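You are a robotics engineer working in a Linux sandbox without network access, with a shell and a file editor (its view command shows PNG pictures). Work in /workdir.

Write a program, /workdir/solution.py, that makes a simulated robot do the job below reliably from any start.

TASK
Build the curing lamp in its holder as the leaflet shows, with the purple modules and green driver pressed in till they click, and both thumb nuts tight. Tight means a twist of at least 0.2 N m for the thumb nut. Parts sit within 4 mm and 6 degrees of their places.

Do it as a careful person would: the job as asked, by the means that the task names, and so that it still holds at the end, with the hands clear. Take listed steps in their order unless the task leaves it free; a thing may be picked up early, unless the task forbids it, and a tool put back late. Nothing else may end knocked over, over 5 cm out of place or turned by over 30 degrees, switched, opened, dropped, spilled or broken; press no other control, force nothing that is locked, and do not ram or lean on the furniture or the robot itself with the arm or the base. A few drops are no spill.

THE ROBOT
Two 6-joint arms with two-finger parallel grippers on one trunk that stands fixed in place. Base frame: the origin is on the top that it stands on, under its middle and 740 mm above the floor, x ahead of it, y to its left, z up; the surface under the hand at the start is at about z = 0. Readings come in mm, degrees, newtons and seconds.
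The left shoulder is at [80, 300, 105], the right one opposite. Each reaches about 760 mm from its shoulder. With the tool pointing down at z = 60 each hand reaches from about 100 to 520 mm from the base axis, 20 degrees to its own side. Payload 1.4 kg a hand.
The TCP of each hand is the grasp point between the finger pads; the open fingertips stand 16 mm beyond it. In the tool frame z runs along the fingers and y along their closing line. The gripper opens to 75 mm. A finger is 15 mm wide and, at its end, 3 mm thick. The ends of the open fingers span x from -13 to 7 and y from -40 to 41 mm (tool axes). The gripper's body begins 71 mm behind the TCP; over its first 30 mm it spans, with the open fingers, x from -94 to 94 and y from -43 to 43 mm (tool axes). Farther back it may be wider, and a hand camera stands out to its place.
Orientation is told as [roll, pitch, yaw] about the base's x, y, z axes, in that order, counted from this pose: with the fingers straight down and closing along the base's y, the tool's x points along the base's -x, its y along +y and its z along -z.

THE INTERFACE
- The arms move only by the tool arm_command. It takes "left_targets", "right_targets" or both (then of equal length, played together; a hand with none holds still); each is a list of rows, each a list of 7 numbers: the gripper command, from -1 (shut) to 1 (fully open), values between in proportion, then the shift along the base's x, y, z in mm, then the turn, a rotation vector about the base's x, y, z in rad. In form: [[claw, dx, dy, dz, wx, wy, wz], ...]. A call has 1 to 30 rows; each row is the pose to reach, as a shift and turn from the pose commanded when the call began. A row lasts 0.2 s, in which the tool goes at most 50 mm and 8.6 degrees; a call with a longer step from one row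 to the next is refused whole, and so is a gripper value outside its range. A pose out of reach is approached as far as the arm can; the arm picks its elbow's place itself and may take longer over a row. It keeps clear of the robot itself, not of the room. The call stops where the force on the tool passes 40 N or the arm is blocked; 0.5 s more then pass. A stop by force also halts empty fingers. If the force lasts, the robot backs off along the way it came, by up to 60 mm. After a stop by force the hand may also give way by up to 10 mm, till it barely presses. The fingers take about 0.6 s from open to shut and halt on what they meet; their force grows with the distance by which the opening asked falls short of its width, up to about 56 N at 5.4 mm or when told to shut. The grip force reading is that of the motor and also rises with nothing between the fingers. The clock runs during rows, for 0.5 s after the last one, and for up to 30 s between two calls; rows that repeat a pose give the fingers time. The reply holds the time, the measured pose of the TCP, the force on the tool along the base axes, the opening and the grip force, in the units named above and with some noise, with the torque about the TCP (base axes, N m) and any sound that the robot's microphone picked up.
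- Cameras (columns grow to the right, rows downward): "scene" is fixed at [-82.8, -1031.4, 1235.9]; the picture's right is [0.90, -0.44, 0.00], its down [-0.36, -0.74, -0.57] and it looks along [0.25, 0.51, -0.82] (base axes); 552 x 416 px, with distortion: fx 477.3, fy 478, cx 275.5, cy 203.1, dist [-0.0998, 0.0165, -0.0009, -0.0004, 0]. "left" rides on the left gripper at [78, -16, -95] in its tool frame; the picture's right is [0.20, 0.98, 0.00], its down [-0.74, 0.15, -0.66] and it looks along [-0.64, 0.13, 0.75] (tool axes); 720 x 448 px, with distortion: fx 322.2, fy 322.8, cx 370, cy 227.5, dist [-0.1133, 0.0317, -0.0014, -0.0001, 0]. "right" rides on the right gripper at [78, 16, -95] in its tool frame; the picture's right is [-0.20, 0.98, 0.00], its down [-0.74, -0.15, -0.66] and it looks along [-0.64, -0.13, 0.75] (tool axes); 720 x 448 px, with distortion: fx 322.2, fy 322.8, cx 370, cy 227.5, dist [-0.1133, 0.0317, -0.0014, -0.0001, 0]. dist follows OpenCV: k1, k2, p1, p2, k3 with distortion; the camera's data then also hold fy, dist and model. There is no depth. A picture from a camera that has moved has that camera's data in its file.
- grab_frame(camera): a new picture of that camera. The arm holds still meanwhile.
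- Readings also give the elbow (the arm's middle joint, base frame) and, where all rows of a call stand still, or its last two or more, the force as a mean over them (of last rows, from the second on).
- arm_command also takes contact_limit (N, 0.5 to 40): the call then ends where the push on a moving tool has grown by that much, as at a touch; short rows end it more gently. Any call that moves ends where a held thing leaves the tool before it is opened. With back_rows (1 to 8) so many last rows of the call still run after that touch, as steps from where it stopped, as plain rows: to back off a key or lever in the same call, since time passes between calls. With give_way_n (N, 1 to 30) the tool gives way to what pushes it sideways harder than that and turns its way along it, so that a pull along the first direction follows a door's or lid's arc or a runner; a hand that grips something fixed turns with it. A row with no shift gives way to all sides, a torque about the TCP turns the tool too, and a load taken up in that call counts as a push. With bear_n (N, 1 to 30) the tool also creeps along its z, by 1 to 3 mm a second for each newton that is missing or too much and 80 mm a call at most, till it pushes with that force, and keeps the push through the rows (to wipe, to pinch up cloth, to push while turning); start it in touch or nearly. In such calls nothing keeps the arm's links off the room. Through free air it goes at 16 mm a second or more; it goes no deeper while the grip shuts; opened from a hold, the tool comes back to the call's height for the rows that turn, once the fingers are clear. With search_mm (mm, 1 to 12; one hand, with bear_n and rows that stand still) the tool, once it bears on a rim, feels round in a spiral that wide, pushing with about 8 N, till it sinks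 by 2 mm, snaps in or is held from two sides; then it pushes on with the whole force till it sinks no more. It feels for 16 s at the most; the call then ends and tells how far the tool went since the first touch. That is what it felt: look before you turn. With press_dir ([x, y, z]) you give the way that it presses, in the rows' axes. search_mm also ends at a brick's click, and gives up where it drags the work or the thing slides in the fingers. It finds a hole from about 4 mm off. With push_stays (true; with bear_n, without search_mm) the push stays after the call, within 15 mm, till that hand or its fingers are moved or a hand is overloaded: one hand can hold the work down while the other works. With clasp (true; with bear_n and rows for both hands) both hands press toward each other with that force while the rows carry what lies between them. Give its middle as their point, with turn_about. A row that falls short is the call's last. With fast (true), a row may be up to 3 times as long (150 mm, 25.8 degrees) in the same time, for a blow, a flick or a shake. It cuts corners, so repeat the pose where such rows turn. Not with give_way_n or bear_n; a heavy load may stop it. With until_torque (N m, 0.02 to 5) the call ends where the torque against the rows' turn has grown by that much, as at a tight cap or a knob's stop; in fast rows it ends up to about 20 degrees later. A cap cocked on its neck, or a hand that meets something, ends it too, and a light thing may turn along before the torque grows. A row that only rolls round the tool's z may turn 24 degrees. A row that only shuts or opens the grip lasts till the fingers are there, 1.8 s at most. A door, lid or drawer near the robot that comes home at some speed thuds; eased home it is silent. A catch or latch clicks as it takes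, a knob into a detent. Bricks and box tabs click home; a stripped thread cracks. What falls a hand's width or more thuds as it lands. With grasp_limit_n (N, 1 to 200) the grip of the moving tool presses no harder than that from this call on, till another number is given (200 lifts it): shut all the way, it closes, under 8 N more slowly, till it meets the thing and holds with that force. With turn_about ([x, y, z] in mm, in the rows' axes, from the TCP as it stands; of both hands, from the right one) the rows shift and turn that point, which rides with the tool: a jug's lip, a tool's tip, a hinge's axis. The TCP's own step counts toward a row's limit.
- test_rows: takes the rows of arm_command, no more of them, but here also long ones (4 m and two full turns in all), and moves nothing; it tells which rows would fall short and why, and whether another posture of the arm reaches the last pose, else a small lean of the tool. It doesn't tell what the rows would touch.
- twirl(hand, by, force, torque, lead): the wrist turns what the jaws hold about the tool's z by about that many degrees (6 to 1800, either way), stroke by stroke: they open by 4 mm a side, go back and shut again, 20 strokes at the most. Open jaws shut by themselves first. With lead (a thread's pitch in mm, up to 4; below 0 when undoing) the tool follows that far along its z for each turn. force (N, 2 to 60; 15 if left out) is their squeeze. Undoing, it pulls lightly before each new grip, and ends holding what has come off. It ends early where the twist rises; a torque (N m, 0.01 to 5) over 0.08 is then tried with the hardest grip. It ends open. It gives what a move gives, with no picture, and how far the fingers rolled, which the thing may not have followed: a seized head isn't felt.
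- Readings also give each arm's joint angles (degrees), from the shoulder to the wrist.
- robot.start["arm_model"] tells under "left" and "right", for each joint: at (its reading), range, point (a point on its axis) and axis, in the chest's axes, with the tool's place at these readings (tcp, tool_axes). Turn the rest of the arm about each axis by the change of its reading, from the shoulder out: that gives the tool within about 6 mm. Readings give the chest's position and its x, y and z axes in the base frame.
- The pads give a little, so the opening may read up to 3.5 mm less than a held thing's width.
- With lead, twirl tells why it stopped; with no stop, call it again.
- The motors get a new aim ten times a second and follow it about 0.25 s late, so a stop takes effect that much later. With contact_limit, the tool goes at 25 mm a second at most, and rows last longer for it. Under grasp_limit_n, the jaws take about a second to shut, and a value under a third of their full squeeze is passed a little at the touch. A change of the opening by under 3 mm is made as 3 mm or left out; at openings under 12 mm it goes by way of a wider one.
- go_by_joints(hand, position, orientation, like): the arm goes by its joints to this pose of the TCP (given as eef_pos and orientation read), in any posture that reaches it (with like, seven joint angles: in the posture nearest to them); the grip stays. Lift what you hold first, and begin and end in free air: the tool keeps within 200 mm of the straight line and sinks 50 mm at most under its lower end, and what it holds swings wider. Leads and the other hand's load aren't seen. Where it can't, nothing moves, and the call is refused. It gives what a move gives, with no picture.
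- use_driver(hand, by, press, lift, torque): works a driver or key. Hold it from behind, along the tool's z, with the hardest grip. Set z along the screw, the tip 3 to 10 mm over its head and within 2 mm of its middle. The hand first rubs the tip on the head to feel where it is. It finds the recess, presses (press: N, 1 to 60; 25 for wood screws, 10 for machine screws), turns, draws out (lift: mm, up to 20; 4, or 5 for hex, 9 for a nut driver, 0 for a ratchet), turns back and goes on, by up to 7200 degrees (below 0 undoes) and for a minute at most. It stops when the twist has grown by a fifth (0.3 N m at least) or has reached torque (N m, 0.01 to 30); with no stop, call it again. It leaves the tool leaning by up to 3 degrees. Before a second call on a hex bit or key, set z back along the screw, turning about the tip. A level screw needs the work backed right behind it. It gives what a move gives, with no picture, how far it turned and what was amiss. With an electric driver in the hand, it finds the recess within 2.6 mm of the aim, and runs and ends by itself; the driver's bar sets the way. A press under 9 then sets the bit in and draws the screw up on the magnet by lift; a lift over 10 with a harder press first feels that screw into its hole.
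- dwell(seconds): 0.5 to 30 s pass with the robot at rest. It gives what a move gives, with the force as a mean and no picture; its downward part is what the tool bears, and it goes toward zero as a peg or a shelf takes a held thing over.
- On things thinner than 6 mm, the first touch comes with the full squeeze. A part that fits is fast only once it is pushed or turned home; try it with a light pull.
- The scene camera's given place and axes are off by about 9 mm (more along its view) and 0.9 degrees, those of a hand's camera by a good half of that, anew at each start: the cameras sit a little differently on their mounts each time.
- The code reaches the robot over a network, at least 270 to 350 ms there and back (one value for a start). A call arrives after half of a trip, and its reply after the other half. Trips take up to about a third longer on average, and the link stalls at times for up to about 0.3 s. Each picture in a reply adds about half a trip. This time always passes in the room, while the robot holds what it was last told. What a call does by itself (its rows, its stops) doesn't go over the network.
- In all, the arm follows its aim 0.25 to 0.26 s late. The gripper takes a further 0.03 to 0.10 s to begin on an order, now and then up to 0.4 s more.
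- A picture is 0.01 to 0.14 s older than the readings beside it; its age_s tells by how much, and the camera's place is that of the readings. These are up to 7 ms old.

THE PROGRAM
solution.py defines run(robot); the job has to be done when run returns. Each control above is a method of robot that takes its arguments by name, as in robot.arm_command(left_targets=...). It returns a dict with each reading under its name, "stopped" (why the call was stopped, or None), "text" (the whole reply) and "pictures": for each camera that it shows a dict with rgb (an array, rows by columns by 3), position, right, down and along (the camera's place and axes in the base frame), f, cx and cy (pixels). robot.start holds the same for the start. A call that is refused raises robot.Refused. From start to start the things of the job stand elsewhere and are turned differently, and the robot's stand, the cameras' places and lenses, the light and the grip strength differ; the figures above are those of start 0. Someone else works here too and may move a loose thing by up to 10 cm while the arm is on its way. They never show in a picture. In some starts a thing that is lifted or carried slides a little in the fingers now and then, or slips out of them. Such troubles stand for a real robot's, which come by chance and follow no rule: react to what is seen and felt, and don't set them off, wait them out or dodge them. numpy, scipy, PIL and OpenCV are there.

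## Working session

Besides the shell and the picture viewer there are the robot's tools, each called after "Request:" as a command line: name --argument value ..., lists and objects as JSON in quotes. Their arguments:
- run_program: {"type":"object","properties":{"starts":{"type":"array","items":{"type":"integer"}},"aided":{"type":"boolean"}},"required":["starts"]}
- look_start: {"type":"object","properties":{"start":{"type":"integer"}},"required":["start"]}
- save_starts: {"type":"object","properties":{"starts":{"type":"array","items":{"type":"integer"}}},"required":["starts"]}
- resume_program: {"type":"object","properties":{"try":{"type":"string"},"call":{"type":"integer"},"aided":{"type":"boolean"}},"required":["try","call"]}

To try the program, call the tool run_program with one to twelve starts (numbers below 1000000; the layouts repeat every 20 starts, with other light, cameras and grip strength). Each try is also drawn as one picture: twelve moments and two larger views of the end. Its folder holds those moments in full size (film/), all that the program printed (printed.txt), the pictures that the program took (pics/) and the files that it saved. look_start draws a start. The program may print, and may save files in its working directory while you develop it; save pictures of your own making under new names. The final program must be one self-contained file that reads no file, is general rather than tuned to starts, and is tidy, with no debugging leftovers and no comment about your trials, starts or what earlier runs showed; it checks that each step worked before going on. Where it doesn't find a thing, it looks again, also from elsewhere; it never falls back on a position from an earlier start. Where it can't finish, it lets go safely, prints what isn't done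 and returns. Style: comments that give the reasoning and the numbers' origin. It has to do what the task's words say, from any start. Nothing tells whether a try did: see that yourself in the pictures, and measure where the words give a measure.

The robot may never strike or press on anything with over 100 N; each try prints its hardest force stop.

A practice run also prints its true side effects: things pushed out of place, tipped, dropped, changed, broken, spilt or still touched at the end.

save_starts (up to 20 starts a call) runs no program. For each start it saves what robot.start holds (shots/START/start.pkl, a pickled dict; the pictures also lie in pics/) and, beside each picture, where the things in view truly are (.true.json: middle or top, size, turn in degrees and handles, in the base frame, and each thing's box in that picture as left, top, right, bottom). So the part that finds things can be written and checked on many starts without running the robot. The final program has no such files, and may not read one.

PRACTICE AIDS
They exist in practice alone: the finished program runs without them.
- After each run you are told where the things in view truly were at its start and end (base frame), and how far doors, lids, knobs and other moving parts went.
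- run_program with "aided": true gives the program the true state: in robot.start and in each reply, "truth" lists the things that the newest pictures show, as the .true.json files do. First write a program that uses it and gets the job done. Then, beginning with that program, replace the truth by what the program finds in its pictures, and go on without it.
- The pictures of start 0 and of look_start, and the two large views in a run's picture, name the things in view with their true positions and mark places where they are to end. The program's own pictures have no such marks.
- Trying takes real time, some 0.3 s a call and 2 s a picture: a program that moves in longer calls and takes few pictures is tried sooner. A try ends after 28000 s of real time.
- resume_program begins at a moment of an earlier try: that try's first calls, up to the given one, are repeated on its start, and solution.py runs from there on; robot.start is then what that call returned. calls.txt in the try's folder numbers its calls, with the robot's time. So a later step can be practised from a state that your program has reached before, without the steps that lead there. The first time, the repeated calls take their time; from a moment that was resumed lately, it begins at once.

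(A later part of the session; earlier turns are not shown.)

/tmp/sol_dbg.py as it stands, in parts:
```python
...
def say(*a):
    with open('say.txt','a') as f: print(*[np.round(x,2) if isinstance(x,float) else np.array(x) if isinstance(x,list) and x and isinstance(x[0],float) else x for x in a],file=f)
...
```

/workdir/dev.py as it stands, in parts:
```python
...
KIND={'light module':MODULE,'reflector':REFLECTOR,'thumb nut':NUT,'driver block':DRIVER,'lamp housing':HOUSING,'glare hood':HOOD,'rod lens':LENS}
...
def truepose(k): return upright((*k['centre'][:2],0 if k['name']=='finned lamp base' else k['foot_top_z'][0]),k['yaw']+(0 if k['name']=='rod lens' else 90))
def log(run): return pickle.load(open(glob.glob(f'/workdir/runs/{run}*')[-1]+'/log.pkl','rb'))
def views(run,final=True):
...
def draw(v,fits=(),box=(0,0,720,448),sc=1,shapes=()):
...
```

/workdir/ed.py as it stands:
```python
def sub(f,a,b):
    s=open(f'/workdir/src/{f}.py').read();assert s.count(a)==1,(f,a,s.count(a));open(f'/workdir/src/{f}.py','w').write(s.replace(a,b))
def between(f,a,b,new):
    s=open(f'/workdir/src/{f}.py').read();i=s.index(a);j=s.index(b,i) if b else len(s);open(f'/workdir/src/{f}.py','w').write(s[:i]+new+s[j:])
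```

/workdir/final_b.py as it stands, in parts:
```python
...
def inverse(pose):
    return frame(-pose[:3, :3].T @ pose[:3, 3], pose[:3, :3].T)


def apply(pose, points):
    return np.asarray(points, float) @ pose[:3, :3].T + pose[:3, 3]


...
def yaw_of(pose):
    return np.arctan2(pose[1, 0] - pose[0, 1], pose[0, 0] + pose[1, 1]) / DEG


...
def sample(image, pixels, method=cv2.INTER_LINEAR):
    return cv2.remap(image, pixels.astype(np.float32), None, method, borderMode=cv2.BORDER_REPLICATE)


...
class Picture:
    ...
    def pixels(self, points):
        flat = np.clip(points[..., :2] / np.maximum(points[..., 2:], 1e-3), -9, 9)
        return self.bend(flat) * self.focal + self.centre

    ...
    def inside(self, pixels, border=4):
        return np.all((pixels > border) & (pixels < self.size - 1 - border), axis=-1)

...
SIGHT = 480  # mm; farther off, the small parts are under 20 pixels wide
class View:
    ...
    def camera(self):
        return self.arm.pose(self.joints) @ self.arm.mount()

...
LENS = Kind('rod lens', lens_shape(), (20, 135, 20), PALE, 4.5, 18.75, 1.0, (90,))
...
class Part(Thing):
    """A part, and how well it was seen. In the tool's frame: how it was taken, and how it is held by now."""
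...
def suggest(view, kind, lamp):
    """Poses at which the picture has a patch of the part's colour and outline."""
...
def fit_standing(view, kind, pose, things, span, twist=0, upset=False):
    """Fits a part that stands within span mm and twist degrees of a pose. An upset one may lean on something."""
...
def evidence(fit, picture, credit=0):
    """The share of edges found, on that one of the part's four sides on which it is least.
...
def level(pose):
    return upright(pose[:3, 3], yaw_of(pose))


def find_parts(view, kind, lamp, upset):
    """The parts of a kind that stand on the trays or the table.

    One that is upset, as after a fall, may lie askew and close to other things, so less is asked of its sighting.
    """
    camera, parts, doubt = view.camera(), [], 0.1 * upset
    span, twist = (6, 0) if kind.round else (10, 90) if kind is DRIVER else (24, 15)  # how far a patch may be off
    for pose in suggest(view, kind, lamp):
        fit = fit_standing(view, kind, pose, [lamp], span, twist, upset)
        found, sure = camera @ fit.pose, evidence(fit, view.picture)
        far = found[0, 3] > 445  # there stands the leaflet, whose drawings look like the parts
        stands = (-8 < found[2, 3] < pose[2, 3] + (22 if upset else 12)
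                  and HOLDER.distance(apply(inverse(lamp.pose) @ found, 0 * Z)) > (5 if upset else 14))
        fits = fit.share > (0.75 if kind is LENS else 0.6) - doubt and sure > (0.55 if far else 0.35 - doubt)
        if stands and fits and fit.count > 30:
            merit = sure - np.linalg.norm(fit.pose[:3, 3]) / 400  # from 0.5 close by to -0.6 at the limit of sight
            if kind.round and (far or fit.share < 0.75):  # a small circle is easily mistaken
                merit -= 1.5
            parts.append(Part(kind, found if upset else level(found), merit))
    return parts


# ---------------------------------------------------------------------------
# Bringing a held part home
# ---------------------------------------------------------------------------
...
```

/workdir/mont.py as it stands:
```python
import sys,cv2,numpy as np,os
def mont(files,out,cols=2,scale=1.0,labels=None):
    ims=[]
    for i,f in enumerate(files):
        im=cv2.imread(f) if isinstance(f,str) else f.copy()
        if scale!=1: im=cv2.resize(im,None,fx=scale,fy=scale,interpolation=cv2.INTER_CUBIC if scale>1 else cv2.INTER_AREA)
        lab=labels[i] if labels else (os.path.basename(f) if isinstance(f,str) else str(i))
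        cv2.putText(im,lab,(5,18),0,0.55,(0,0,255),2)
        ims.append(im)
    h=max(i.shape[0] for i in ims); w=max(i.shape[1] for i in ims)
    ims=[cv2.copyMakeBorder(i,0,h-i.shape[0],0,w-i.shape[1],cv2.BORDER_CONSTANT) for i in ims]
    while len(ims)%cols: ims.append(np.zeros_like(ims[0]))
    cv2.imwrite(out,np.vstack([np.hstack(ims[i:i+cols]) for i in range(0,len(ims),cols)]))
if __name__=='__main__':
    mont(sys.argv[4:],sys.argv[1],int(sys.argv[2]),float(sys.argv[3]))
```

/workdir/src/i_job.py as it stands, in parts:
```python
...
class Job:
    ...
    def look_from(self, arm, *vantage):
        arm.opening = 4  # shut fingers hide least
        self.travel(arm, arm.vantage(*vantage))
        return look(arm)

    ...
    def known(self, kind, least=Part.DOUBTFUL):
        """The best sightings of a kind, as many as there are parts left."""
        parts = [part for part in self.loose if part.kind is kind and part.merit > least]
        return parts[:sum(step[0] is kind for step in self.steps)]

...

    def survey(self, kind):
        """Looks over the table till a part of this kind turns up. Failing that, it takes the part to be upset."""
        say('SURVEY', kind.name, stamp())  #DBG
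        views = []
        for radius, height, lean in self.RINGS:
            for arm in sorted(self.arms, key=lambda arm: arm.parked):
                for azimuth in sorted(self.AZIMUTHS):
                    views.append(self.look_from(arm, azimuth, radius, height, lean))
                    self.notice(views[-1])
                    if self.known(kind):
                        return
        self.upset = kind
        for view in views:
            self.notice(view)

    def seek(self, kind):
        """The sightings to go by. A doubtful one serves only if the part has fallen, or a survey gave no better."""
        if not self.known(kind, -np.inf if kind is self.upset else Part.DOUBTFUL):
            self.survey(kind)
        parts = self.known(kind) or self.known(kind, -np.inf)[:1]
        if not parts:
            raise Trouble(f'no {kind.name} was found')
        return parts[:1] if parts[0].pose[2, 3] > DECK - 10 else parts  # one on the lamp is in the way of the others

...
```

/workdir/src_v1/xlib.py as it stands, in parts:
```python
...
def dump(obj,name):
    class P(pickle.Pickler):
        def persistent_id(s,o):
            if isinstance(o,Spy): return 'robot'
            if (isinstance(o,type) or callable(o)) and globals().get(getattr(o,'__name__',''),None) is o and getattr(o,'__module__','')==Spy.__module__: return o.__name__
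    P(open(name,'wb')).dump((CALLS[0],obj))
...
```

View /workdir/v/m3.png

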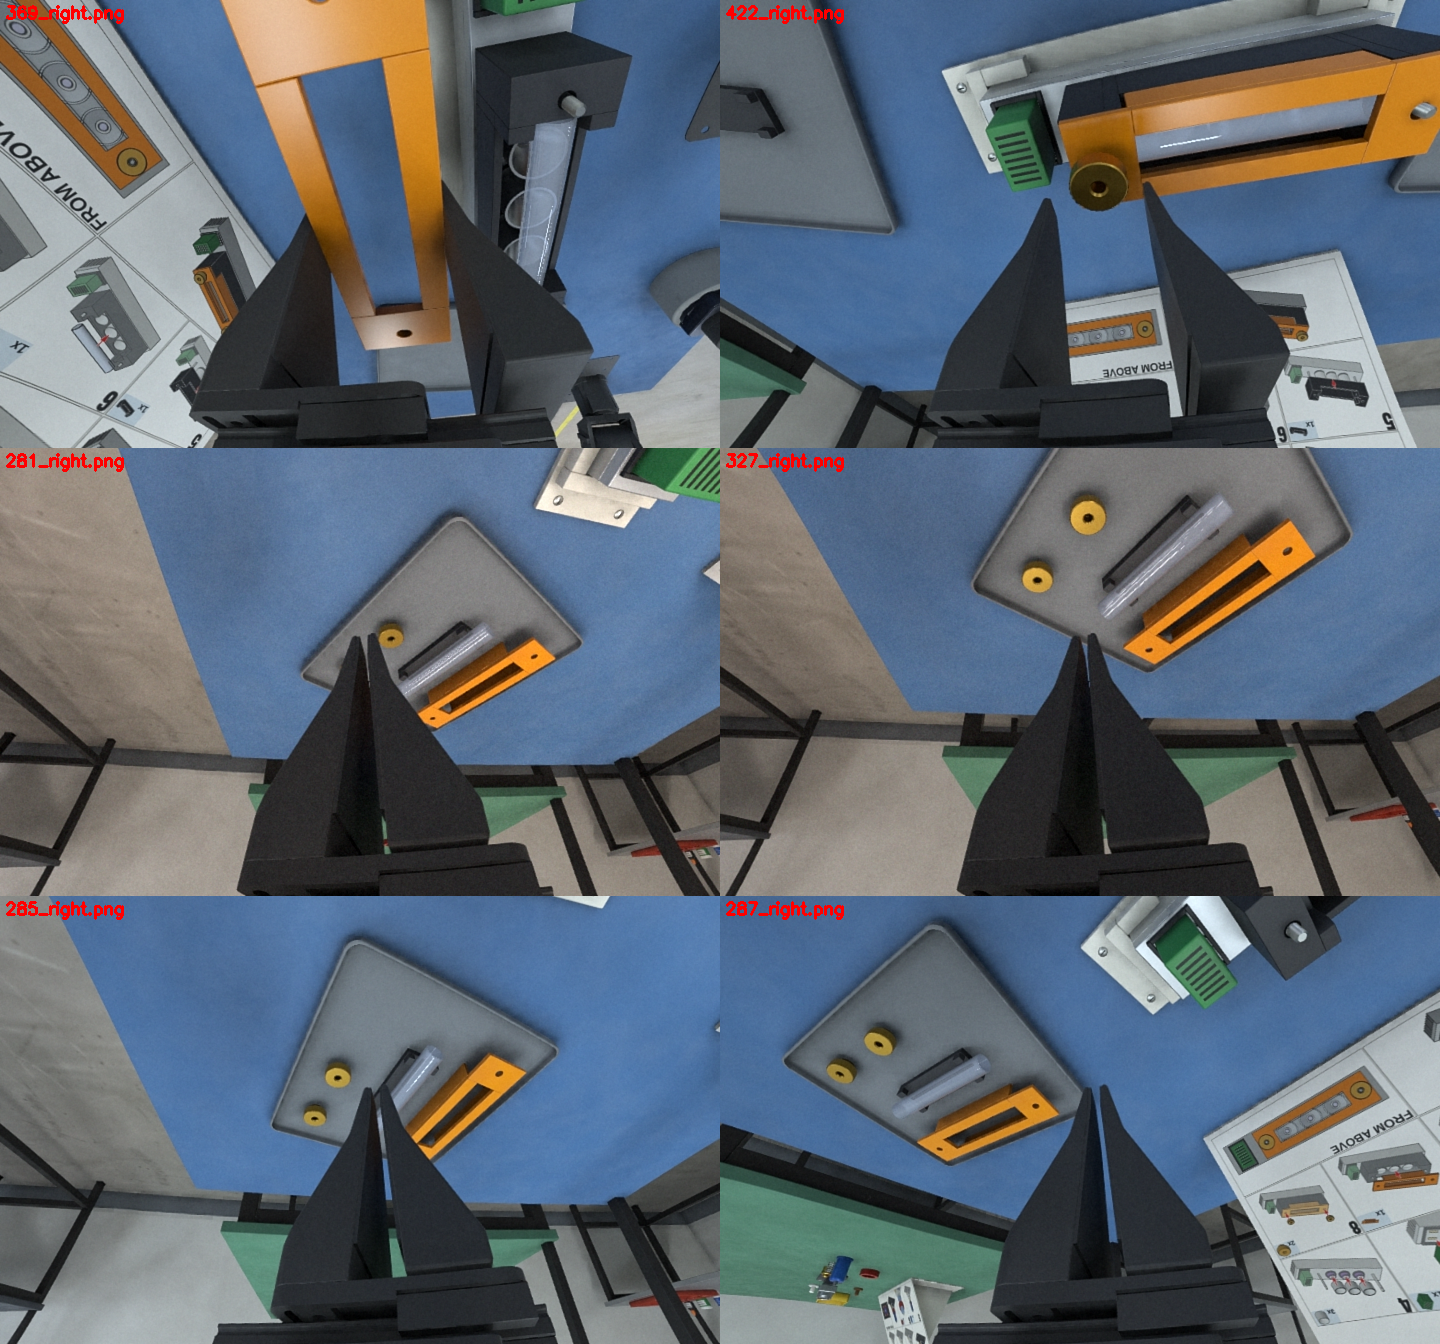

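```bash
cd /workdir && head -40 t40.py; echo ------; head -40 t41.py; echo -----; cat dev.py | head -60; ls runs/*/log.pkl | cut -d/ -f2 | cut -d_ -f1 | uniq -c | tr '\n' ' '; nproc; cat src/d_picture.py
```

```text
from dev import *
import os
out=[]
for d in sorted(glob.glob('runs/028_*')+glob.glob('runs/029_*')+glob.glob('runs/030_*')+glob.glob('runs/036_*')+glob.glob('runs/041_*')):
    L=pickle.load(open(d+'/log.pkl','rb'));truth={}
    allt=[]
    pics=[l for l in L if l[0]=='pic']
    im=pics[3][4]['rgb'].astype(np.float32);sig=[np.median(np.abs(cv2.Laplacian(p[4]['rgb'].astype(np.float32),-1)))/0.6745/20**.5 for p in (pics[1],[p for p in pics if p[1]=='left'][0])]
    for p in pics:
        for k in p[5] or []:
            if k['name'] in KIND: allt.append((KIND[k['name']].name,*k['centre']))
    allt=set(allt);n={}
    for l in L:
        if l[0]=='note' and l[2]=='find':
            _,call,_,name,share,sure,count,pose,dist=l
            if not(share>(0.75 if name=='rod lens' else 0.6) and sure>(0.35 if pose[0,3]<445 else 0.55) and count>30 and -8<pose[2,3]<(24 if name=='rod lens' else 16)): continue
            miss=min([np.hypot(t[1]-pose[0,3],t[2]-pose[1,3]) for t in allt if t[0]==name and t[3]<40]+[999])
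            out.append((d[5:],name,miss<22,share,sure,count,dist,pose[:3,3],call))
            if miss>=22: n[name]=n.get(name,0)+1
    print(d[5:],np.round(sig,1),n)
pickle.dump(out,open('finds.pkl','wb'))
------
import pickle,numpy as np
np.set_printoptions(precision=2,suppress=True,linewidth=220)
F=pickle.load(open('finds.pkl','rb'))
for name in sorted({f[1] for f in F}):
    for ok in (True,False):
        G=[f for f in F if f[1]==name and f[2]==ok]
        if not G: continue
        a=np.array([[f[3],f[4],f[5],f[6],f[4]-f[6]/400] for f in G])
        print(name,ok,len(G),'far',sum(f[7][0]>445 for f in G),*[f'{n} {np.percentile(a[:,i],[2,10,50,90,98])}' for i,n in enumerate('share sure count dist merit'.split())])
for name in ('hood','driver','rod lens','housing','light module'):
    print(name,[(f[0][4:],*f[7].round().astype(int).tolist(),round(float(f[4]),2)) for f in F if f[1]==name and not f[2]][:14])
print([(*f[7].round().astype(int).tolist(),round(float(f[4]),2)) for f in F if f[1]=='reflector' and not f[2]])
-----
import pickle,json,glob,sys,time
def note(*a): pass
say=mark=note
for _f in 'a_geom b_shape c_parts d_picture e_arm e_arm2 f_view g_plan h_find'.split(): exec(compile(open(f'/workdir/src/{_f}.py').read(),_f,'exec'))
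from mont import mont
np.set_printoptions(precision=2,suppress=True,linewidth=200)
class Fake:
    def __init__(s,start): s.start=start
KIND={'light module':MODULE,'reflector':REFLECTOR,'thumb nut':NUT,'driver block':DRIVER,'lamp housing':HOUSING,'glare hood':HOOD,'rod lens':LENS}
KIND.update({k.name:k for k in list(KIND.values())})
def truepose(k): return upright((*k['centre'][:2],0 if k['name']=='finned lamp base' else k['foot_top_z'][0]),k['yaw']+(0 if k['name']=='rod lens' else 90))
def log(run): return pickle.load(open(glob.glob(f'/workdir/runs/{run}*')[-1]+'/log.pkl','rb'))
def views(run,final=True):
    L=log(run);start=L[0][1]
    if 'arm_model' not in start or len(start.get('pictures',{}))<3: start=log(sorted(glob.glob('/workdir/runs/*_'+run.split('_')[1]))[0].split('/')[-1])[0][1]
    link=Link(Fake(start));V=[]
    for a,e in zip(link.arms,L[-1][1]): a.errors=e
    for l in L:
        if l[0]!='pic': continue
        d=l[3];link.reply=d['reply'];a=link.arms[l[1]=='left'];a.joints=d['joints'];a.load=None
        if d['load']: a.load=Part(KIND[d['load'][0]],None);a.load.grip=d['load'][1];a.load.taken=d['load'][-1]
        v=View(a,l[4]);v.tag,v.truth,v.d,v.part,v.call=l[2],l[5],d,a.load,d['call']
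        v.lamp=Thing(Assembly((BASE,np.eye(4)),*[(k.shape.blank() if k is REFLECTOR else k.shape,frame((0,y,z-5.5*(k is NUT)))) for k,y,z in STEPS[:d['done']]]),L[-1][2] if d['lamp'] is None else d['lamp'])
        v.kind=STEPS[min(d['done'],11)][0];V.append(v)
    return V
def draw(v,fits=(),box=(0,0,720,448),sc=1,shapes=()):
    im=cv2.resize((255*(v.picture.rgb[box[1]:box[3],box[0]:box[2],::-1]/255)**.75).astype(np.uint8),None,fx=sc,fy=sc,interpolation=cv2.INTER_CUBIC)
    def dots(P,cols):
        for p,c in zip(P,cols): cv2.circle(im,tuple(np.round(((p-box[:2]+.5)*sc-.5)*8).astype(int)),8,c,-1,cv2.LINE_AA,3)
    for f in fits:
        if f.count: dots(v.picture.pixels(apply(f.pose,f.place)),[(0,255,0) if ok else (0,0,255) for ok in f.found])
    for s,p in shapes:
        P=v.picture.outline(s,p,[])[1];dots(P,[(0,255,255)]*len(P))
    return im
      1 003       2 004       1 005      11 006       1 007       1 008       1 009       1 010       1 011       1 012       1 013       1 014       1 015       1 016       1 017       1 018       4 019       4 020      12 024       1 026       1 027      12 028      12 029      12 030       4 031       4 032       1 033       1 034       2 035      12 036       1 037       1 038       1 039       1 041       1 042      12 043       1 044 2
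# ---------------------------------------------------------------------------
# Pictures, and fitting a shape to one
# ---------------------------------------------------------------------------

def sample(image, pixels, method=cv2.INTER_LINEAR):
    return cv2.remap(image, pixels.astype(np.float32), None, method, borderMode=cv2.BORDER_REPLICATE)


def weigh(step, colour):
    return np.where(colour.any(axis=-1), dot(step, colour), np.sqrt((step ** 2).mean(axis=-1)))


def lattice(spans, pitches):
    """All points of a grid round zero."""
    lines = [pitch * np.arange(-round(span / pitch), round(span / pitch) + 1) for span, pitch in zip(spans, pitches)]
    return np.stack(np.meshgrid(*lines), axis=-1).reshape(-1, len(lines))


class Picture:
    """A picture with its lens. Points are given in the camera's own frame."""

    def __init__(self, data):
        self.rgb = data['rgb'].astype(np.float32)
        # Differences of logarithms hold in any brightness and colour cast; 10 levels calm the grain.
        self.tone = np.log(cv2.GaussianBlur(self.rgb, (0, 0), 0.8) + 10)
        self.size = np.array(self.rgb.shape[1::-1])
        self.focal = np.array([data['f'], data.get('fy', data['f'])])
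        self.centre = np.array([data['cx'], data['cy']])
        self.lens = data.get('dist', np.zeros(5))
        axes = np.array([data['right'], data['down'], data['along']]).T
        self.told = frame(data['position'], Rotation.from_matrix(axes).as_matrix())

    def bend(self, flat):
        k1, k2, p1, p2, k3 = self.lens
        x, y = flat[..., 0], flat[..., 1]
        r2 = np.minimum(x * x + y * y, 3.0)  # the polynomial only holds inside the picture
        gain = 1 + r2 * (k1 + r2 * (k2 + r2 * k3))
        return np.stack([x * gain + 2 * p1 * x * y + p2 * (r2 + 2 * x * x),
                         y * gain + 2 * p2 * x * y + p1 * (r2 + 2 * y * y)], axis=-1)

    def pixels(self, points):
        flat = np.clip(points[..., :2] / np.maximum(points[..., 2:], 1e-3), -9, 9)
        return self.bend(flat) * self.focal + self.centre

    def rays(self, pixels):
        bent = (np.asarray(pixels, float) - self.centre) / self.focal
        flat = bent.copy()
        for _ in range(10):
            flat += bent - self.bend(flat)
        return np.concatenate([flat, np.ones_like(flat[..., :1])], axis=-1)

    def inside(self, pixels, border=4):
        return np.all((pixels > border) & (pixels < self.size - 1 - border), axis=-1)

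    def outline(self, shape, pose, covers):
        """The shape's samples that this picture should show, with pixels and normals.

        covers lists (shape, pose) of what may stand in the way, in the camera's frame too.
        """
        place, tangent, out, colour = shape.seen_from(inverse(pose)[:3, 3])
        points = apply(pose, place)
        pixels = self.pixels(points)
        keep = self.inside(pixels) & (points[:, 2] > 15)
        for cover, where in covers:
            back = inverse(where)
            keep[keep] = ~cover.blocks(back[:3, 3], apply(back, points[keep]), margin=1.0)
        place, tangent, out, colour, pixels = (a[keep] for a in (place, tangent, out, colour, pixels))
        along = unit(self.pixels(apply(pose, place + 0.1 * tangent)) - pixels)
        normal = along[:, ::-1] * [-1, 1]
        normal *= np.sign(dot(normal, self.pixels(apply(pose, place + 0.1 * out)) - pixels))[:, None]
        return place, pixels, normal, colour

    def find_edges(self, pixels, normal, colour, reach):
        """Offset along each normal of the best step of the right colour, and its height."""
        pitch = 0.5
        offsets = np.arange(-reach - 1.5, reach + 1.6, pitch)
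        spots = (pixels[:, None, None] + offsets[:, None, None] * normal[:, None, None]
                 + np.array([-1.5, 0, 1.5])[:, None] * (normal[:, ::-1] * [-1, 1])[:, None, None])
        profile = sample(self.rgb, spots.reshape(len(pixels), -1, 2), cv2.INTER_CUBIC)
        profile = profile.reshape(len(pixels), -1, 3, 3).mean(axis=2)
        rise, offsets = weigh(profile[:, 4:] - profile[:, :-4], colour[:, None]), offsets[2:-2]
        peak = (rise[:, 1:-1] >= rise[:, :-2]) & (rise[:, 1:-1] > rise[:, 2:]) & (rise[:, 1:-1] > 0)
        # The root keeps a strong edge far off from outbidding a fair one close by.
        merit = peak * np.sqrt(np.abs(rise[:, 1:-1])) * np.exp(-0.5 * (offsets[1:-1] / reach) ** 2)
        row, best = np.arange(len(pixels)), merit.argmax(axis=1) + 1
        before, height, after = rise[row, best - 1], rise[row, best], rise[row, best + 1]
        fine = np.clip(0.5 * (before - after) / (before - 2 * height + after - 1e-9), -0.5, 0.5)
        return offsets[best] + pitch * fine, np.where(peak.any(axis=1), height, 0)

    def slide(self, shape, pose, covers, shifts, gap):
        """Tries the shape at each shift; returns the best contrast across its edges and that pose."""
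        place, pixels, normal, colour = self.outline(shape, pose, covers)
        some = np.arange(len(place))
        if np.linalg.matrix_rank(shifts) == 1:  # edges that run along the shifts tell nothing
            some = some[np.abs(dot(normal, unit(self.pixels(apply(pose, place) + unit(shifts[0])) - pixels))) > 0.6]
        if len(some) < 6:
            return -1.0, pose
        some = some[np.linspace(0, len(some) - 1, min(len(some), 90)).astype(int)]
        pixels = self.pixels(apply(pose, place[some]) + shifts[:, None])
        step = sample(self.tone, pixels + gap * normal[some]) - sample(self.tone, pixels - gap * normal[some])
        contrast = np.tanh(weigh(step, colour[some]) / 0.3).mean(axis=1)  # no single edge may outbid the rest
        return contrast.max(), shifted(pose, shifts[contrast.argmax()])


class Fit:
    """A shape's pose in a picture's camera frame, from its edges and what was expected.

    spread gives the standard deviations of the expectation (mm and degrees, in
    the shape's axes). The result holds the pose, the information that the
    edges alone gave (with the step to their own optimum weighted by it), and
    the share of the expected edges that were there. That share is about 0.8 in a
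    right fit and under 0.5 in a wrong one; the limits that are set on it lie between.
    """

    MIN_STEP = 4.0  # grey levels; the grain of the cameras stays below this
    NOISE = 1.5     # px a sample; far above its scatter, as neighbours err alike

    def __init__(self, picture, shape, expected, spread, covers=(), reach=6, start=None):
        self.pose = expected if start is None else start
        self.information, self.pull = np.zeros((6, 6)), np.zeros(6)
        self.share, self.count = 0.0, 0
        prior = np.diag(1 / np.asarray(spread, float) ** 2)
        for span in [r for r in (20, 14, 9, 6, 4, 3) if r <= reach] + [2, 2]:
            place, pixels, normal, colour = picture.outline(shape, self.pose, covers)
            if len(place) < 8:
                self.share, self.count = 0.0, 0
                return
            offset, height = picture.find_edges(pixels, normal, colour, span)
            trust = np.clip(height / self.MIN_STEP - 1, 0, 2) / 2
            goal = pixels + offset[:, None] * normal
            slope = np.stack([dot(picture.pixels(apply(self.pose @ nudge(step), place)) - pixels, normal) / 0.01
                              for step in 0.01 * np.eye(6)], axis=1)
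            for scale in (span, span / 2, span / 4, span / 4):
                miss = dot(goal - picture.pixels(apply(self.pose, place)), normal)
                weight = trust / (1 + (miss / scale) ** 2) ** 2 / self.NOISE ** 2
                self.information = slope.T @ (slope * weight[:, None])
                self.pull = slope.T @ (weight * miss)
                step = np.linalg.solve(self.information + prior,
                                       self.pull - prior @ step_of(inverse(expected) @ self.pose))
                self.pose = self.pose @ nudge(step)
                self.pull -= self.information @ step
        self.found = (trust > 0) & (np.abs(miss) < 1.0)
        self.place, self.normal = place, normal
        self.count = int(self.found.sum())
        self.share = self.count / len(place)
```

```bash
cd /workdir && cat > t53.py <<'E'
from dev import *
# dataset of views that show the lens on its tray
D=[]
for d in sorted(glob.glob('runs/029_*')+glob.glob('runs/030_*')+glob.glob('runs/036_*')+glob.glob('runs/043_*')):
    try: V=views(d[5:])
    except Exception as e: print(d,e);continue
    last=None
    for v in V:
        for k in v.truth or []:
            if k['name']=='rod lens': last=k
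        if v.d['done']>8 or v.part is not None or last is None or last['centre'][2]>40: continue
        if not any(k['name']=='rod lens' for k in v.truth or []): continue
        if v.d['done']==8 and v.tag: continue
        pose=truepose(last)
        pts=apply(inverse(v.camera())@pose,LENS.shape.points);px=v.picture.pixels(pts)
        vis=np.mean(v.picture.inside(px)&(pts[:,2]>15)&(sample(v.clear,px[None])[0]>0.5));dist=np.linalg.norm(pts.mean(0))
        if vis>0.8 and dist<SIGHT: D.append((d[5:],v.call,v.tag,pose,vis,dist))
    print(d,len(D),flush=True)
pickle.dump(D,open('lensviews.pkl','wb'))
E
timeout 560 python t53.py | tail -3
cat > t54.py <<'E'
from dev import *
import itertools
D=pickle.load(open('lensviews.pkl','rb'));out=[]
part=int(sys.argv[1])
for n,(run,g) in enumerate(itertools.groupby(D,key=lambda d:d[0])):
    if n%2!=part: continue
    V={v.call:v for v in views(run)}
    for _,call,tag,pose,vis,dist in g:
        v=V[call];S=suggest(v,LENS,v.lamp)
        miss=lambda p:(np.linalg.norm((p-pose)[:2,3]),abs((yaw_of(p)-yaw_of(pose)+90)%180-90))
        near=[p for p in S if miss(p)[0]<35 and miss(p)[1]<25]
        res=None
        for p in near:
            f=fit_standing(v,LENS,p,[v.lamp],24,15);q=v.camera()@f.pose
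            r=(f.share,evidence(f,v.picture),f.count,*miss(q),q[2,3],*miss(p))
            if res is None or r[0]>res[0]: res=r
        out.append((run,call,tag,vis,dist,len(S),res))
pickle.dump(out,open(f'lensres{part}.pkl','wb'))
E
```

```text
runs/043_start219 130
runs/043_start224 131
runs/043_start225 133
```

```bash
cd /workdir && export OMP_NUM_THREADS=1 OPENBLAS_NUM_THREADS=1; time (python t54.py 0 & python t54.py 1; wait); cat > t55.py <<'E'
import pickle,numpy as np,sys
np.set_printoptions(precision=2,suppress=True,linewidth=200)
R=sorted(sum((pickle.load(open(f'lensres{p}.pkl','rb')) for p in (0,1)),[]),key=lambda r:r[:2])
ok=lambda r:r[6] is not None and r[6][0]>0.75 and r[6][1]>0.35 and r[6][2]>30
print(len(R),'found',sum(map(ok,R)),'no suggestion',sum(r[6] is None for r in R))
for r in R:
    if not ok(r) and len(sys.argv)>1: print(r[0],r[1],r[2],round(r[3],2),round(r[4]),r[5],None if r[6] is None else np.array(r[6]))
E
python t55.py v
```

```text
133 found 77 no suggestion 29
029_start67 3  0.82 447 4 [  0.95   0.   123.    18.78   0.85  13.57  10.3    3.  ]
029_start67 188  1.0 400 4 [  0.73   0.36 118.    14.72   1.01  13.49  13.2    3.  ]
029_start68 136 after 0.82 398 4 [  0.85   0.   126.    14.5    2.59  13.63  22.3    0.  ]
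029_start69 144 after 0.85 403 4 [  0.9    0.   133.    13.35   1.09  12.53  26.41   3.  ]
029_start70 3  1.0 479 4 [  0.88   0.   128.    11.76   1.07  10.69  20.4    1.  ]
029_start73 251  1.0 365 4 [  0.77   0.1  125.    23.85   0.63   5.15  13.21   2.  ]
030_start83 252  1.0 377 3 [ 0.56  0.5  91.   13.01  3.67 10.96  3.61  8.  ]
030_start83 254  1.0 392 4 None
030_start85 81 after 0.81 424 4 [  0.98   0.   151.     4.38   0.33  12.91  11.1    3.  ]
030_start86 107 hover 1.0 236 2 [ 0.3   0.   43.   12.44  1.49 12.98 32.2   1.  ]
030_start86 110 middle 0.82 205 3 [ 0.15  0.   13.   16.47  8.55 11.46 26.28  1.  ]
030_start87 3  1.0 452 4 [  0.94   0.   132.    19.99   1.1   12.95  13.65   3.  ]
030_start87 100 middle 1.0 223 4 None
030_start87 105 near 0.92 209 4 None
030_start87 180  1.0 409 4 [  0.93   0.   136.    16.85   0.44  14.09  14.16   3.  ]
030_start88 139 after 1.0 389 4 [  0.88   0.22 134.    16.32   1.99  12.63  22.3    1.  ]
030_start89 135  1.0 455 4 None
030_start90 3  0.87 479 4 [  0.94   0.   128.     9.8    0.97   9.58  17.1    1.  ]
036_start111 108 hover 1.0 243 3 None
036_start111 111 middle 0.99 219 3 None
036_start75 103 middle 1.0 193 4 [ 0.48  0.22 51.   23.47  6.15 11.49 25.54 22.  ]
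036_start75 108 near 1.0 176 4 [ 0.73  0.33 66.   19.69  4.5  11.35 33.59 22.  ]
036_start76 103 hover 1.0 243 4 None
036_start76 106 middle 0.88 217 3 None
036_start76 128 after 1.0 353 4 None
036_start77 107 hover 1.0 255 4 None
036_start77 110 middle 1.0 228 4 [ 0.55  0.43 59.   23.75  5.45 10.36 31.32 20.  ]
036_start77 115 near 1.0 213 4 None
036_start94 96 middle 1.0 219 4 None
036_start94 101 near 1.0 204 4 None
036_start95 115 middle 1.0 205 4 None
036_start95 120 near 1.0 189 4 [ 0.54  0.07 54.   21.15  5.6  10.82 32.24 22.  ]
036_start96 101 hover 1.0 249 4 [ 0.63  0.   69.   24.45  0.48 11.42 24.04  8.  ]
036_start96 104 middle 0.9 227 4 None
036_start96 129 after 1.0 358 4 None
036_start97 104 hover 1.0 237 4 None
036_start97 107 middle 1.0 212 4 [ 0.49  0.43 53.   25.58  5.33 10.08 32.31 20.  ]
036_start97 112 near 1.0 198 4 None
043_start210 3  1.0 476 4 [  0.91   0.   134.    10.09   0.97  10.47  12.73   1.  ]
043_start211 101 hover 1.0 247 4 None
043_start211 104 middle 0.9 220 3 None
043_start212 3  1.0 369 4 [  0.88   0.29 142.    17.99   1.51   8.49  14.98   2.  ]
043_start214 107 middle 1.0 209 4 None
043_start214 112 near 1.0 197 4 None
043_start215 100 hover 1.0 236 4 None
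043_start215 103 middle 1.0 207 4 [ 0.66  0.56 70.   27.34  4.92 10.4  28.32 22.  ]
043_start215 108 near 1.0 191 4 None
043_start216 102 hover 0.94 254 4 None
043_start216 126 after 1.0 363 4 None
043_start217 109 hover 1.0 248 4 None
043_start217 112 middle 1.0 222 4 None
043_start217 117 near 1.0 209 4 None
043_start219 204  1.0 396 4 [  0.88   0.25 142.    12.1    0.99   8.86   6.04   1.  ]
043_start219 245  1.0 397 4 [  0.84   0.1  136.    11.3    0.29  11.85   5.66   1.  ]
043_start219 285  1.0 291 1 [  0.88   0.18 143.     9.42   0.38   7.24   8.86   1.  ]
043_start219 287  1.0 325 4 [  0.81   0.33 132.    18.39   0.2    3.16   7.07   1.  ]
real	1m17.906s
user	2m10.152s
sys	0m6.276s
```

```bash
cd /workdir && cat > t56.py <<'E'
from dev import *
D={(d[0],d[1]):d for d in pickle.load(open('lensviews.pkl','rb'))}
ims=[];lab=[]
for a in sys.argv[1:]:
    run,call=a.split(':');call=int(call);v={v.call:v for v in views(run)}[call];pose=D[run,call][3]
    S=suggest(v,LENS,v.lamp);F=[fit_standing(v,LENS,p,[v.lamp],24,15) for p in S]
    c=v.picture.pixels(apply(inverse(v.camera())@pose,10*Z));r=int(np.clip(32000/D[run,call][5],70,150))
    x,y=int(np.clip(c[0]-r,0,720-2*r)),int(np.clip(c[1]-r,0,448-2*r))
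    ims.append(draw(v,F,(x,y,x+2*r,y+2*r),380/(2*r)));lab.append(a[4:]+' '+' '.join(f'{f.share:.2f}' for f in F))
mont(ims,'v/m4.png',4,1,lab)
E
python t56.py 043_start219:204 043_start219:245 043_start219:285 043_start219:287 043_start210:3 030_start87:180 030_start83:254 029_start73:251 043_start217:109 043_start215:103 043_start216:126 030_start86:107
```

```text
(no output)
```

View /workdir/v/m4.png

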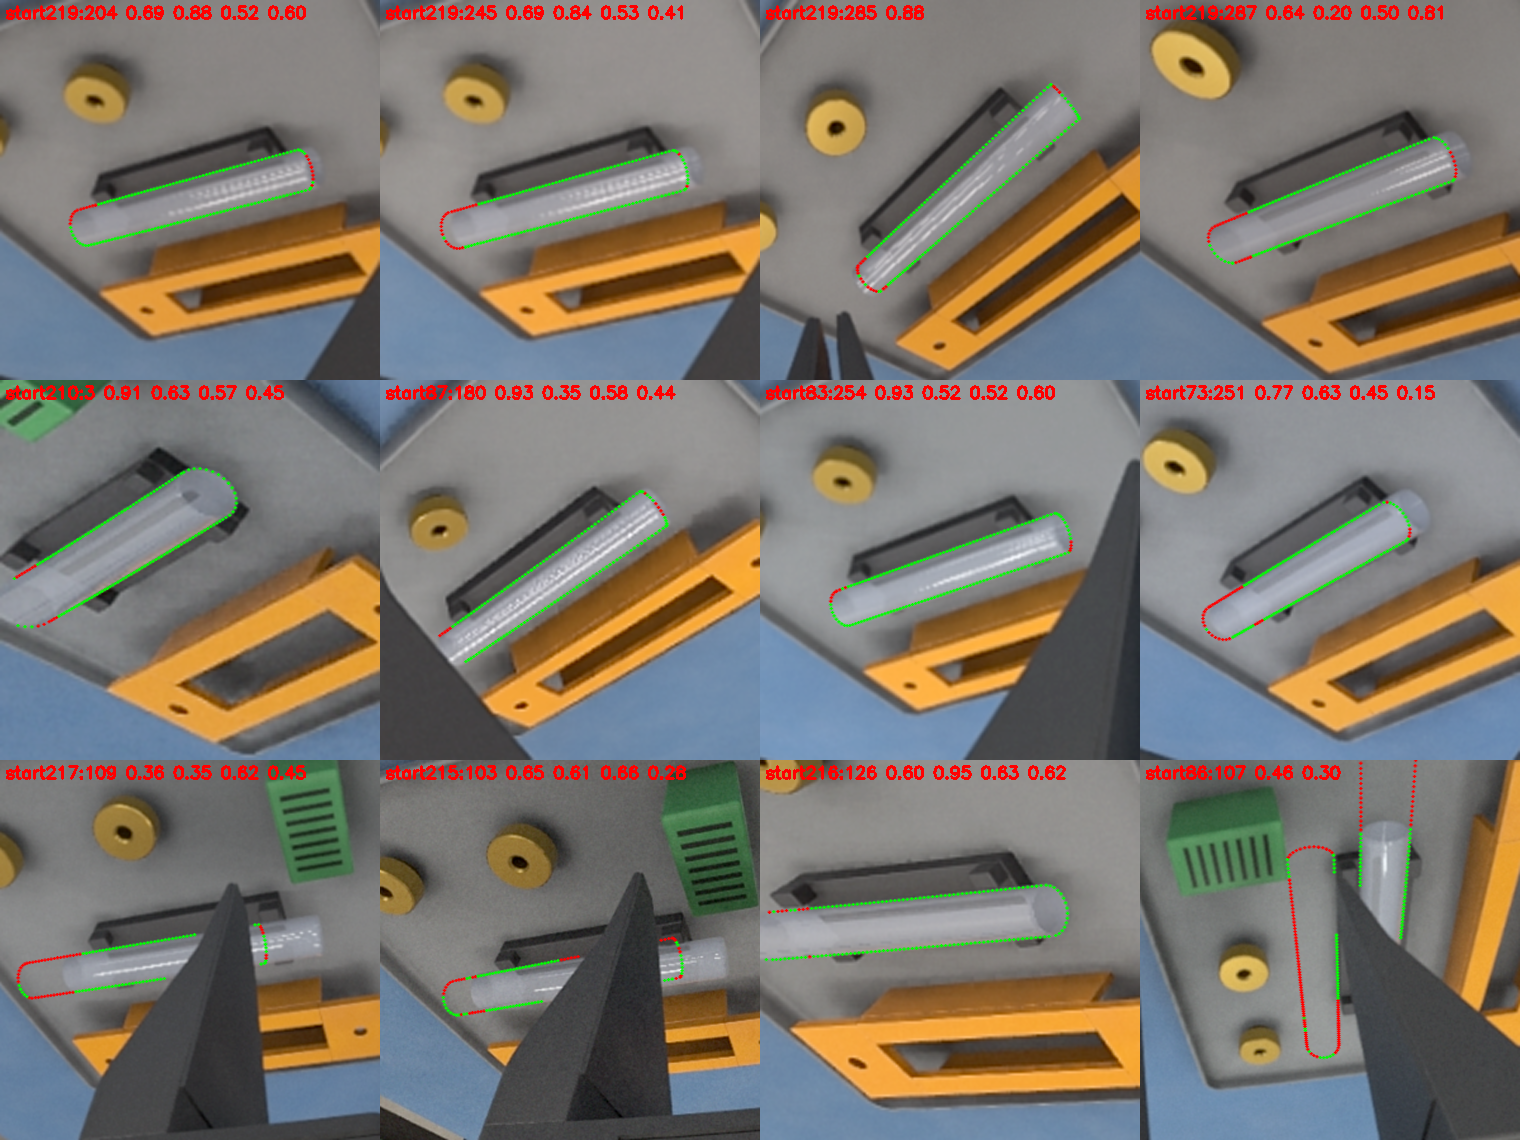

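```bash
cd /workdir && cat > t57.py <<'E'
from dev import *
out=[]
for d in sorted(glob.glob('runs/028_*')+glob.glob('runs/029_*')+glob.glob('runs/030_*')+glob.glob('runs/036_*')+glob.glob('runs/041_*')+glob.glob('runs/043_*')):
    L=pickle.load(open(d+'/log.pkl','rb'))
    allt={(KIND[k['name']].name,*k['centre']) for p in L if p[0]=='pic' for k in p[5] or [] if k['name'] in KIND}
    for l in L:
        if l[0]=='note' and l[2]=='find':
            _,call,_,name,share,sure,count,pose,dist=l
            if not(share>0.6 and count>30 and -8<pose[2,3]<(24 if name=='rod lens' else 16)): continue
            miss=min([np.hypot(t[1]-pose[0,3],t[2]-pose[1,3]) for t in allt if t[0]==name and t[3]<40]+[999])
            out.append((d[5:],name,miss,share,sure,count,dist,pose[:3,3],call))
pickle.dump(out,open('finds2.pkl','wb'))
E
python t57.py; cat > t58.py <<'E'
import pickle,numpy as np
F=pickle.load(open('finds2.pkl','rb'))
for name in ('rod lens','housing','hood','driver'):
  print(name)
  for lo,hi in ((0.6,0.7),(0.7,0.75),(0.75,0.8),(0.8,0.85),(0.85,0.9),(0.9,1.1)):
    G=[f for f in F if f[1]==name and lo<f[3]<=hi and f[7][0]<445]
    print('  ',lo,hi,'sure>.35: true',sum(f[2]<30 and f[4]>.35 for f in G),'false',sum(f[2]>=30 and f[4]>.35 for f in G),'| weak: true',sum(f[2]<30 and f[4]<=.35 for f in G),'false',sum(f[2]>=30 and f[4]<=.35 for f in G))
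for f in F:
    if f[1]=='rod lens' and f[3]>0.8 and f[2]>=30 and f[7][0]<445: print(f[0],f[8],round(f[2]),round(f[3],2),round(f[4],2),f[5],round(f[6]),f[7].round())
E
python t58.py
```

```text
rod lens
   0.6 0.7 sure>.35: true 5 false 6 | weak: true 14 false 250
   0.7 0.75 sure>.35: true 2 false 0 | weak: true 3 false 45
   0.75 0.8 sure>.35: true 2 false 1 | weak: true 9 false 29
   0.8 0.85 sure>.35: true 17 false 0 | weak: true 18 false 14
   0.85 0.9 sure>.35: true 65 false 0 | weak: true 28 false 15
   0.9 1.1 sure>.35: true 102 false 0 | weak: true 101 false 28
housing
   0.6 0.7 sure>.35: true 37 false 2 | weak: true 10 false 37
   0.7 0.75 sure>.35: true 8 false 0 | weak: true 9 false 5
   0.75 0.8 sure>.35: true 22 false 0 | weak: true 4 false 1
   0.8 0.85 sure>.35: true 84 false 0 | weak: true 2 false 0
   0.85 0.9 sure>.35: true 154 false 0 | weak: true 1 false 0
   0.9 1.1 sure>.35: true 120 false 0 | weak: true 4 false 0
hood
   0.6 0.7 sure>.35: true 0 false 0 | weak: true 12 false 27
   0.7 0.75 sure>.35: true 6 false 0 | weak: true 8 false 7
   0.75 0.8 sure>.35: true 4 false 0 | weak: true 9 false 5
   0.8 0.85 sure>.35: true 47 false 0 | weak: true 3 false 0
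   0.85 0.9 sure>.35: true 66 false 0 | weak: true 0 false 0
   0.9 1.1 sure>.35: true 324 false 0 | weak: true 4 false 0
driver
   0.6 0.7 sure>.35: true 24 false 0 | weak: true 1 false 0
   0.7 0.75 sure>.35: true 17 false 0 | weak: true 2 false 0
   0.75 0.8 sure>.35: true 10 false 0 | weak: true 0 false 0
   0.8 0.85 sure>.35: true 4 false 0 | weak: true 1 false 0
   0.85 0.9 sure>.35: true 3 false 0 | weak: true 0 false 0
   0.9 1.1 sure>.35: true 217 false 0 | weak: true 3 false 0
028_start41 24 338 0.88 0.0 75 340 [ 337. -316.   12.]
028_start45 24 170 0.84 0.0 90 321 [ 278. -155.    4.]
028_start55 24 288 0.94 0.0 68 382 [ 281. -352.   10.]
028_start55 207 975 1.0 0.0 68 416 [358. 336.  13.]
028_start55 243 33 0.9 0.0 118 143 [ 335. -613.   14.]
028_start56 27 993 1.0 0.0 62 400 [311. 331.  13.]
028_start59 24 285 0.95 0.0 75 380 [ 268. -352.   11.]
028_start60 24 327 0.84 0.0 43 476 [ 286. -345.   12.]
029_start64 24 204 0.84 0.0 89 326 [ 290. -157.    4.]
029_start65 26 171 0.91 0.0 86 318 [ 280. -155.    3.]
029_start68 30 999 0.95 0.0 40 489 [ 50. 428.  16.]
029_start68 255 33 0.85 0.0 116 151 [ 220. -641.   13.]
029_start69 24 318 0.93 0.0 74 376 [ 270. -356.   11.]
029_start72 253 33 0.94 0.0 119 149 [ 381. -420.   13.]
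029_start73 255 387 0.82 0.0 62 269 [ 230. -228.   12.]
029_start78 26 161 0.89 0.0 87 361 [ 328. -107.    6.]
030_start82 24 191 0.81 0.0 44 282 [ 245. -244.   12.]
030_start82 123 495 0.9 0.0 70 460 [48. -3. 16.]
030_start83 252 31 0.83 0.0 115 396 [ 258. -653.   12.]
030_start84 34 205 0.89 0.0 88 311 [ 289. -156.    3.]
030_start84 257 30 0.97 0.0 116 130 [ 323. -334.   13.]
030_start85 26 170 0.9 0.0 89 315 [ 279. -155.    4.]
030_start86 24 244 0.9 0.0 77 394 [ 286. -369.   12.]
030_start88 55 990 1.0 0.0 58 404 [347. 328.  15.]
030_start88 254 31 0.93 0.0 116 143 [ 222. -641.   15.]
036_start75 226 32 0.8 0.0 126 189 [ 335. -616.   14.]
036_start75 229 34 0.94 0.0 110 134 [ 336. -613.   14.]
036_start92 81 514 0.85 0.0 33 269 [338.  64.  12.]
036_start92 161 987 1.0 0.0 67 361 [367. 538.  16.]
036_start95 24 291 0.9 0.0 88 378 [ 281. -349.   11.]
036_start95 265 33 0.89 0.0 119 147 [ 336. -614.   15.]
036_start96 101 214 0.82 0.0 91 234 [ 269. -458.   -3.]
036_start97 135 343 0.94 0.0 34 258 [ 340. -321.   12.]
036_start97 137 999 0.99 0.0 69 396 [247. 334.  12.]
036_start98 26 162 0.9 0.0 93 365 [ 327. -106.    7.]
041_start205 24 171 0.94 0.0 87 317 [ 278. -154.    3.]
043_start211 101 211 0.86 0.0 89 230 [ 269. -455.   -4.]
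043_start211 271 379 0.9 0.0 73 273 [ 266. -276.   13.]
043_start211 274 379 0.98 0.0 65 226 [ 267. -275.   15.]
043_start212 116 235 0.84 0.0 43 270 [ 289. -226.   16.]
043_start212 275 33 0.9 0.0 116 154 [ 381. -421.   14.]
043_start213 24 307 0.97 0.0 35 369 [ 232. -309.   12.]
043_start213 192 60 0.83 0.0 93 255 [ 237. -652.   10.]
043_start214 208 975 0.91 0.0 67 408 [249. 341.   9.]
043_start215 235 32 0.93 0.0 120 149 [ 335. -615.   13.]
043_start216 24 202 0.81 0.0 67 250 [ 275. -468.   14.]
043_start217 24 611 0.8 0.0 65 432 [344. -53.  13.]
043_start218 26 162 0.89 0.0 86 345 [ 328. -106.    6.]
043_start219 108 76 0.8 0.0 85 259 [ 287. -692.    8.]
043_start219 304 214 0.87 0.0 52 349 [ 325. -440.    9.]
043_start219 304 219 0.95 0.0 39 375 [ 335. -439.    7.]
043_start219 304 484 0.87 0.0 46 359 [ 331. -160.   10.]
043_start224 24 202 0.91 0.0 86 309 [ 289. -159.    6.]
043_start225 26 170 0.86 0.0 90 326 [ 278. -155.    3.]
043_start225 26 223 0.92 0.0 78 363 [ 277. -102.   14.]
043_start225 80 964 1.0 0.0 62 386 [270. 639.  11.]
043_start225 134 965 0.91 0.0 51 398 [288. 640.  12.]
```

```bash
cd /workdir && python - <<'E'
from ed import *
sub('h_find','''        fits = fit.share > (0.75 if kind is LENS else 0.6) - doubt and sure > (0.55 if far else 0.35 - doubt)
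        if stands and fits and fit.count > 30:
            merit = sure - np.linalg.norm(fit.pose[:3, 3]) / 400  # from 0.5 close by to -0.6 at the limit of sight
            if kind.round and (far or fit.share < 0.75):  # a small circle is easily mistaken
                merit -= 1.5
            parts.append(Part(kind, found if upset else level(found), merit))
''','''        fits = fit.share > (0.75 if kind is LENS else 0.6) - doubt and sure > (0.55 if far else 0.35 - doubt)
        # The pale ends of the lens may not show on a grey tray. Its sides will do if they show for most of its length.
        faint = kind is LENS and not far and fit.share > 0.8 and fit.count > 105
        if stands and (fits or faint) and fit.count > 30:
            merit = sure - np.linalg.norm(fit.pose[:3, 3]) / 400  # from 0.5 close by to -0.6 at the limit of sight
            if kind.round and (far or fit.share < 0.75):  # a small circle is easily mistaken
                merit -= 1.5
            if faint:  # enough to go there, but any sighting with both ends is better
                merit = max(merit if fits else -np.inf, Part.DOUBTFUL + 0.05)
            parts.append(Part(kind, found if upset else level(found), merit))
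''')
sub('i_job','''    def survey(self, kind):
''','''    def survey(self, kind, spacing):
''')
sub('i_job','''self.look_from(arm, azimuth, radius, height, lean))
''','''self.look_from(arm, spacing * azimuth, radius, height, lean))
''')
sub('i_job','''        if not self.known(kind, -np.inf if kind is self.upset else Part.DOUBTFUL):
            self.survey(kind)
''','''        for spacing in (1, 0.75):  # a second survey looks from between the places of the first
            if not self.known(kind, -np.inf if kind is self.upset else Part.DOUBTFUL):
                self.survey(kind, spacing)
''')
E
cat > t59.py <<'E'
import glob,numpy as np,pickle
R={}
for f in sorted(glob.glob('runs/030_*/say.txt')+glob.glob('runs/036_*/say.txt')+glob.glob('runs/043_*/say.txt')):
    kind=None
    for l in open(f):
        if l.startswith('== '): kind=l[3:7]
        if l.startswith('refit'):
            w=l.split()
            try: R.setdefault((kind,w[1]),[]).append((float(w[2]),float(w[4])))
            except ValueError: pass
for k,v in sorted(R.items()):
    v=np.array(v);print(k,len(v),'share',np.sort(v[:,0])[:6],'evid',np.sort(v[:,1])[:6])
F=pickle.load(open('finds2.pkl','rb'))
G=[f for f in F if f[1]=='rod lens' and f[3]>0.8 and f[5]>105 and f[4]<=0.35 and f[7][0]<445]
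print(len(G),np.sort([round(f[2]) for f in G]))
E
python t59.py
```

```text
('driv', '20') 37 share [0.94 0.97 0.98 0.99 1.   1.  ] evid [0.72 0.87 0.93 0.96 0.97 0.98]
('driv', '3') 36 share [0.64 0.93 0.96 0.97 0.98 0.99] evid [0.57 0.7  0.83 0.85 0.93 0.97]
('driv', '6') 36 share [0.73 0.78 0.94 0.99 0.99 1.  ] evid [0.65 0.65 0.72 0.96 0.97 0.99]
('hood', '20') 38 share [0.87 0.87 0.88 0.88 0.88 0.88] evid [0.55 0.73 0.73 0.73 0.74 0.75]
('hood', '3') 36 share [0.77 0.78 0.78 0.79 0.79 0.8 ] evid [0.55 0.58 0.61 0.61 0.62 0.63]
('hood', '6') 38 share [0.71 0.73 0.74 0.75 0.77 0.79] evid [0.42 0.48 0.5  0.55 0.59 0.66]
('hous', '20') 38 share [0.78 0.78 0.79 0.79 0.8  0.8 ] evid [0.62 0.63 0.64 0.66 0.66 0.68]
('hous', '3') 36 share [0.73 0.75 0.76 0.76 0.76 0.77] evid [0.27 0.29 0.29 0.31 0.33 0.36]
('hous', '6') 38 share [0.73 0.77 0.78 0.79 0.8  0.81] evid [0.61 0.62 0.63 0.64 0.65 0.65]
('ligh', '20') 113 share [0.05 0.08 0.11 0.84 0.91 0.92] evid [0.09 0.09 0.09 0.61 0.83 0.86]
('ligh', '3') 109 share [0.76 0.89 0.92 0.93 0.93 0.93] evid [0.47 0.71 0.82 0.86 0.86 0.86]
('ligh', '6') 110 share [0.   0.79 0.93 0.93 0.93 0.95] evid [0.   0.53 0.82 0.86 0.86 0.86]
('refl', '20') 112 share [0.25 0.45 0.46 0.51 0.63 0.64] evid [0.12 0.4  0.4  0.43 0.47 0.5 ]
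('refl', '3') 108 share [0.7  0.72 0.72 0.74 0.76 0.77] evid [0.55 0.55 0.57 0.57 0.57 0.6 ]
('refl', '6') 109 share [0.73 0.75 0.76 0.77 0.77 0.77] evid [0.4  0.6  0.6  0.6  0.62 0.62]
('rod ', '20') 37 share [0.81 0.82 0.83 0.83 0.84 0.85] evid [0.43 0.47 0.6  0.67 0.73 0.73]
('rod ', '3') 37 share [0.87 0.9  0.91 0.91 0.92 0.92] evid [0.47 0.57 0.62 0.69 0.71 0.71]
('rod ', '6') 37 share [0.86 0.88 0.88 0.89 0.89 0.9 ] evid [0.6  0.64 0.7  0.75 0.75 0.76]
('thum', '20') 76 share [0.25 0.43 0.47 0.57 0.78 0.8 ] evid [0.12 0.13 0.29 0.31 0.5  0.56]
('thum', '3') 72 share [0.77 0.78 0.78 0.78 0.8  0.8 ] evid [0.6  0.6  0.61 0.62 0.65 0.65]
('thum', '6') 72 share [0.73 0.78 0.8  0.8  0.8  0.8 ] evid [0.6  0.6  0.65 0.67 0.67 0.67]
109 [ 2  2  4  4  4  4  5  5  5  5  5  5  5  5  5  6  6  6  6  7  7  7  7  7
  8  8  8  9  9  9  9 10 10 10 10 10 10 11 11 11 11 12 12 14 14 15 15 15
 15 16 16 16 17 17 17 17 17 17 18 18 18 18 18 18 18 19 19 19 19 19 19 19
 19 20 20 20 21 21 21 21 22 22 22 22 22 22 22 23 23 24 24 25 26 26 28 28
 29 30 30 31 31 32 32 33 33 33 33 33 34]
```

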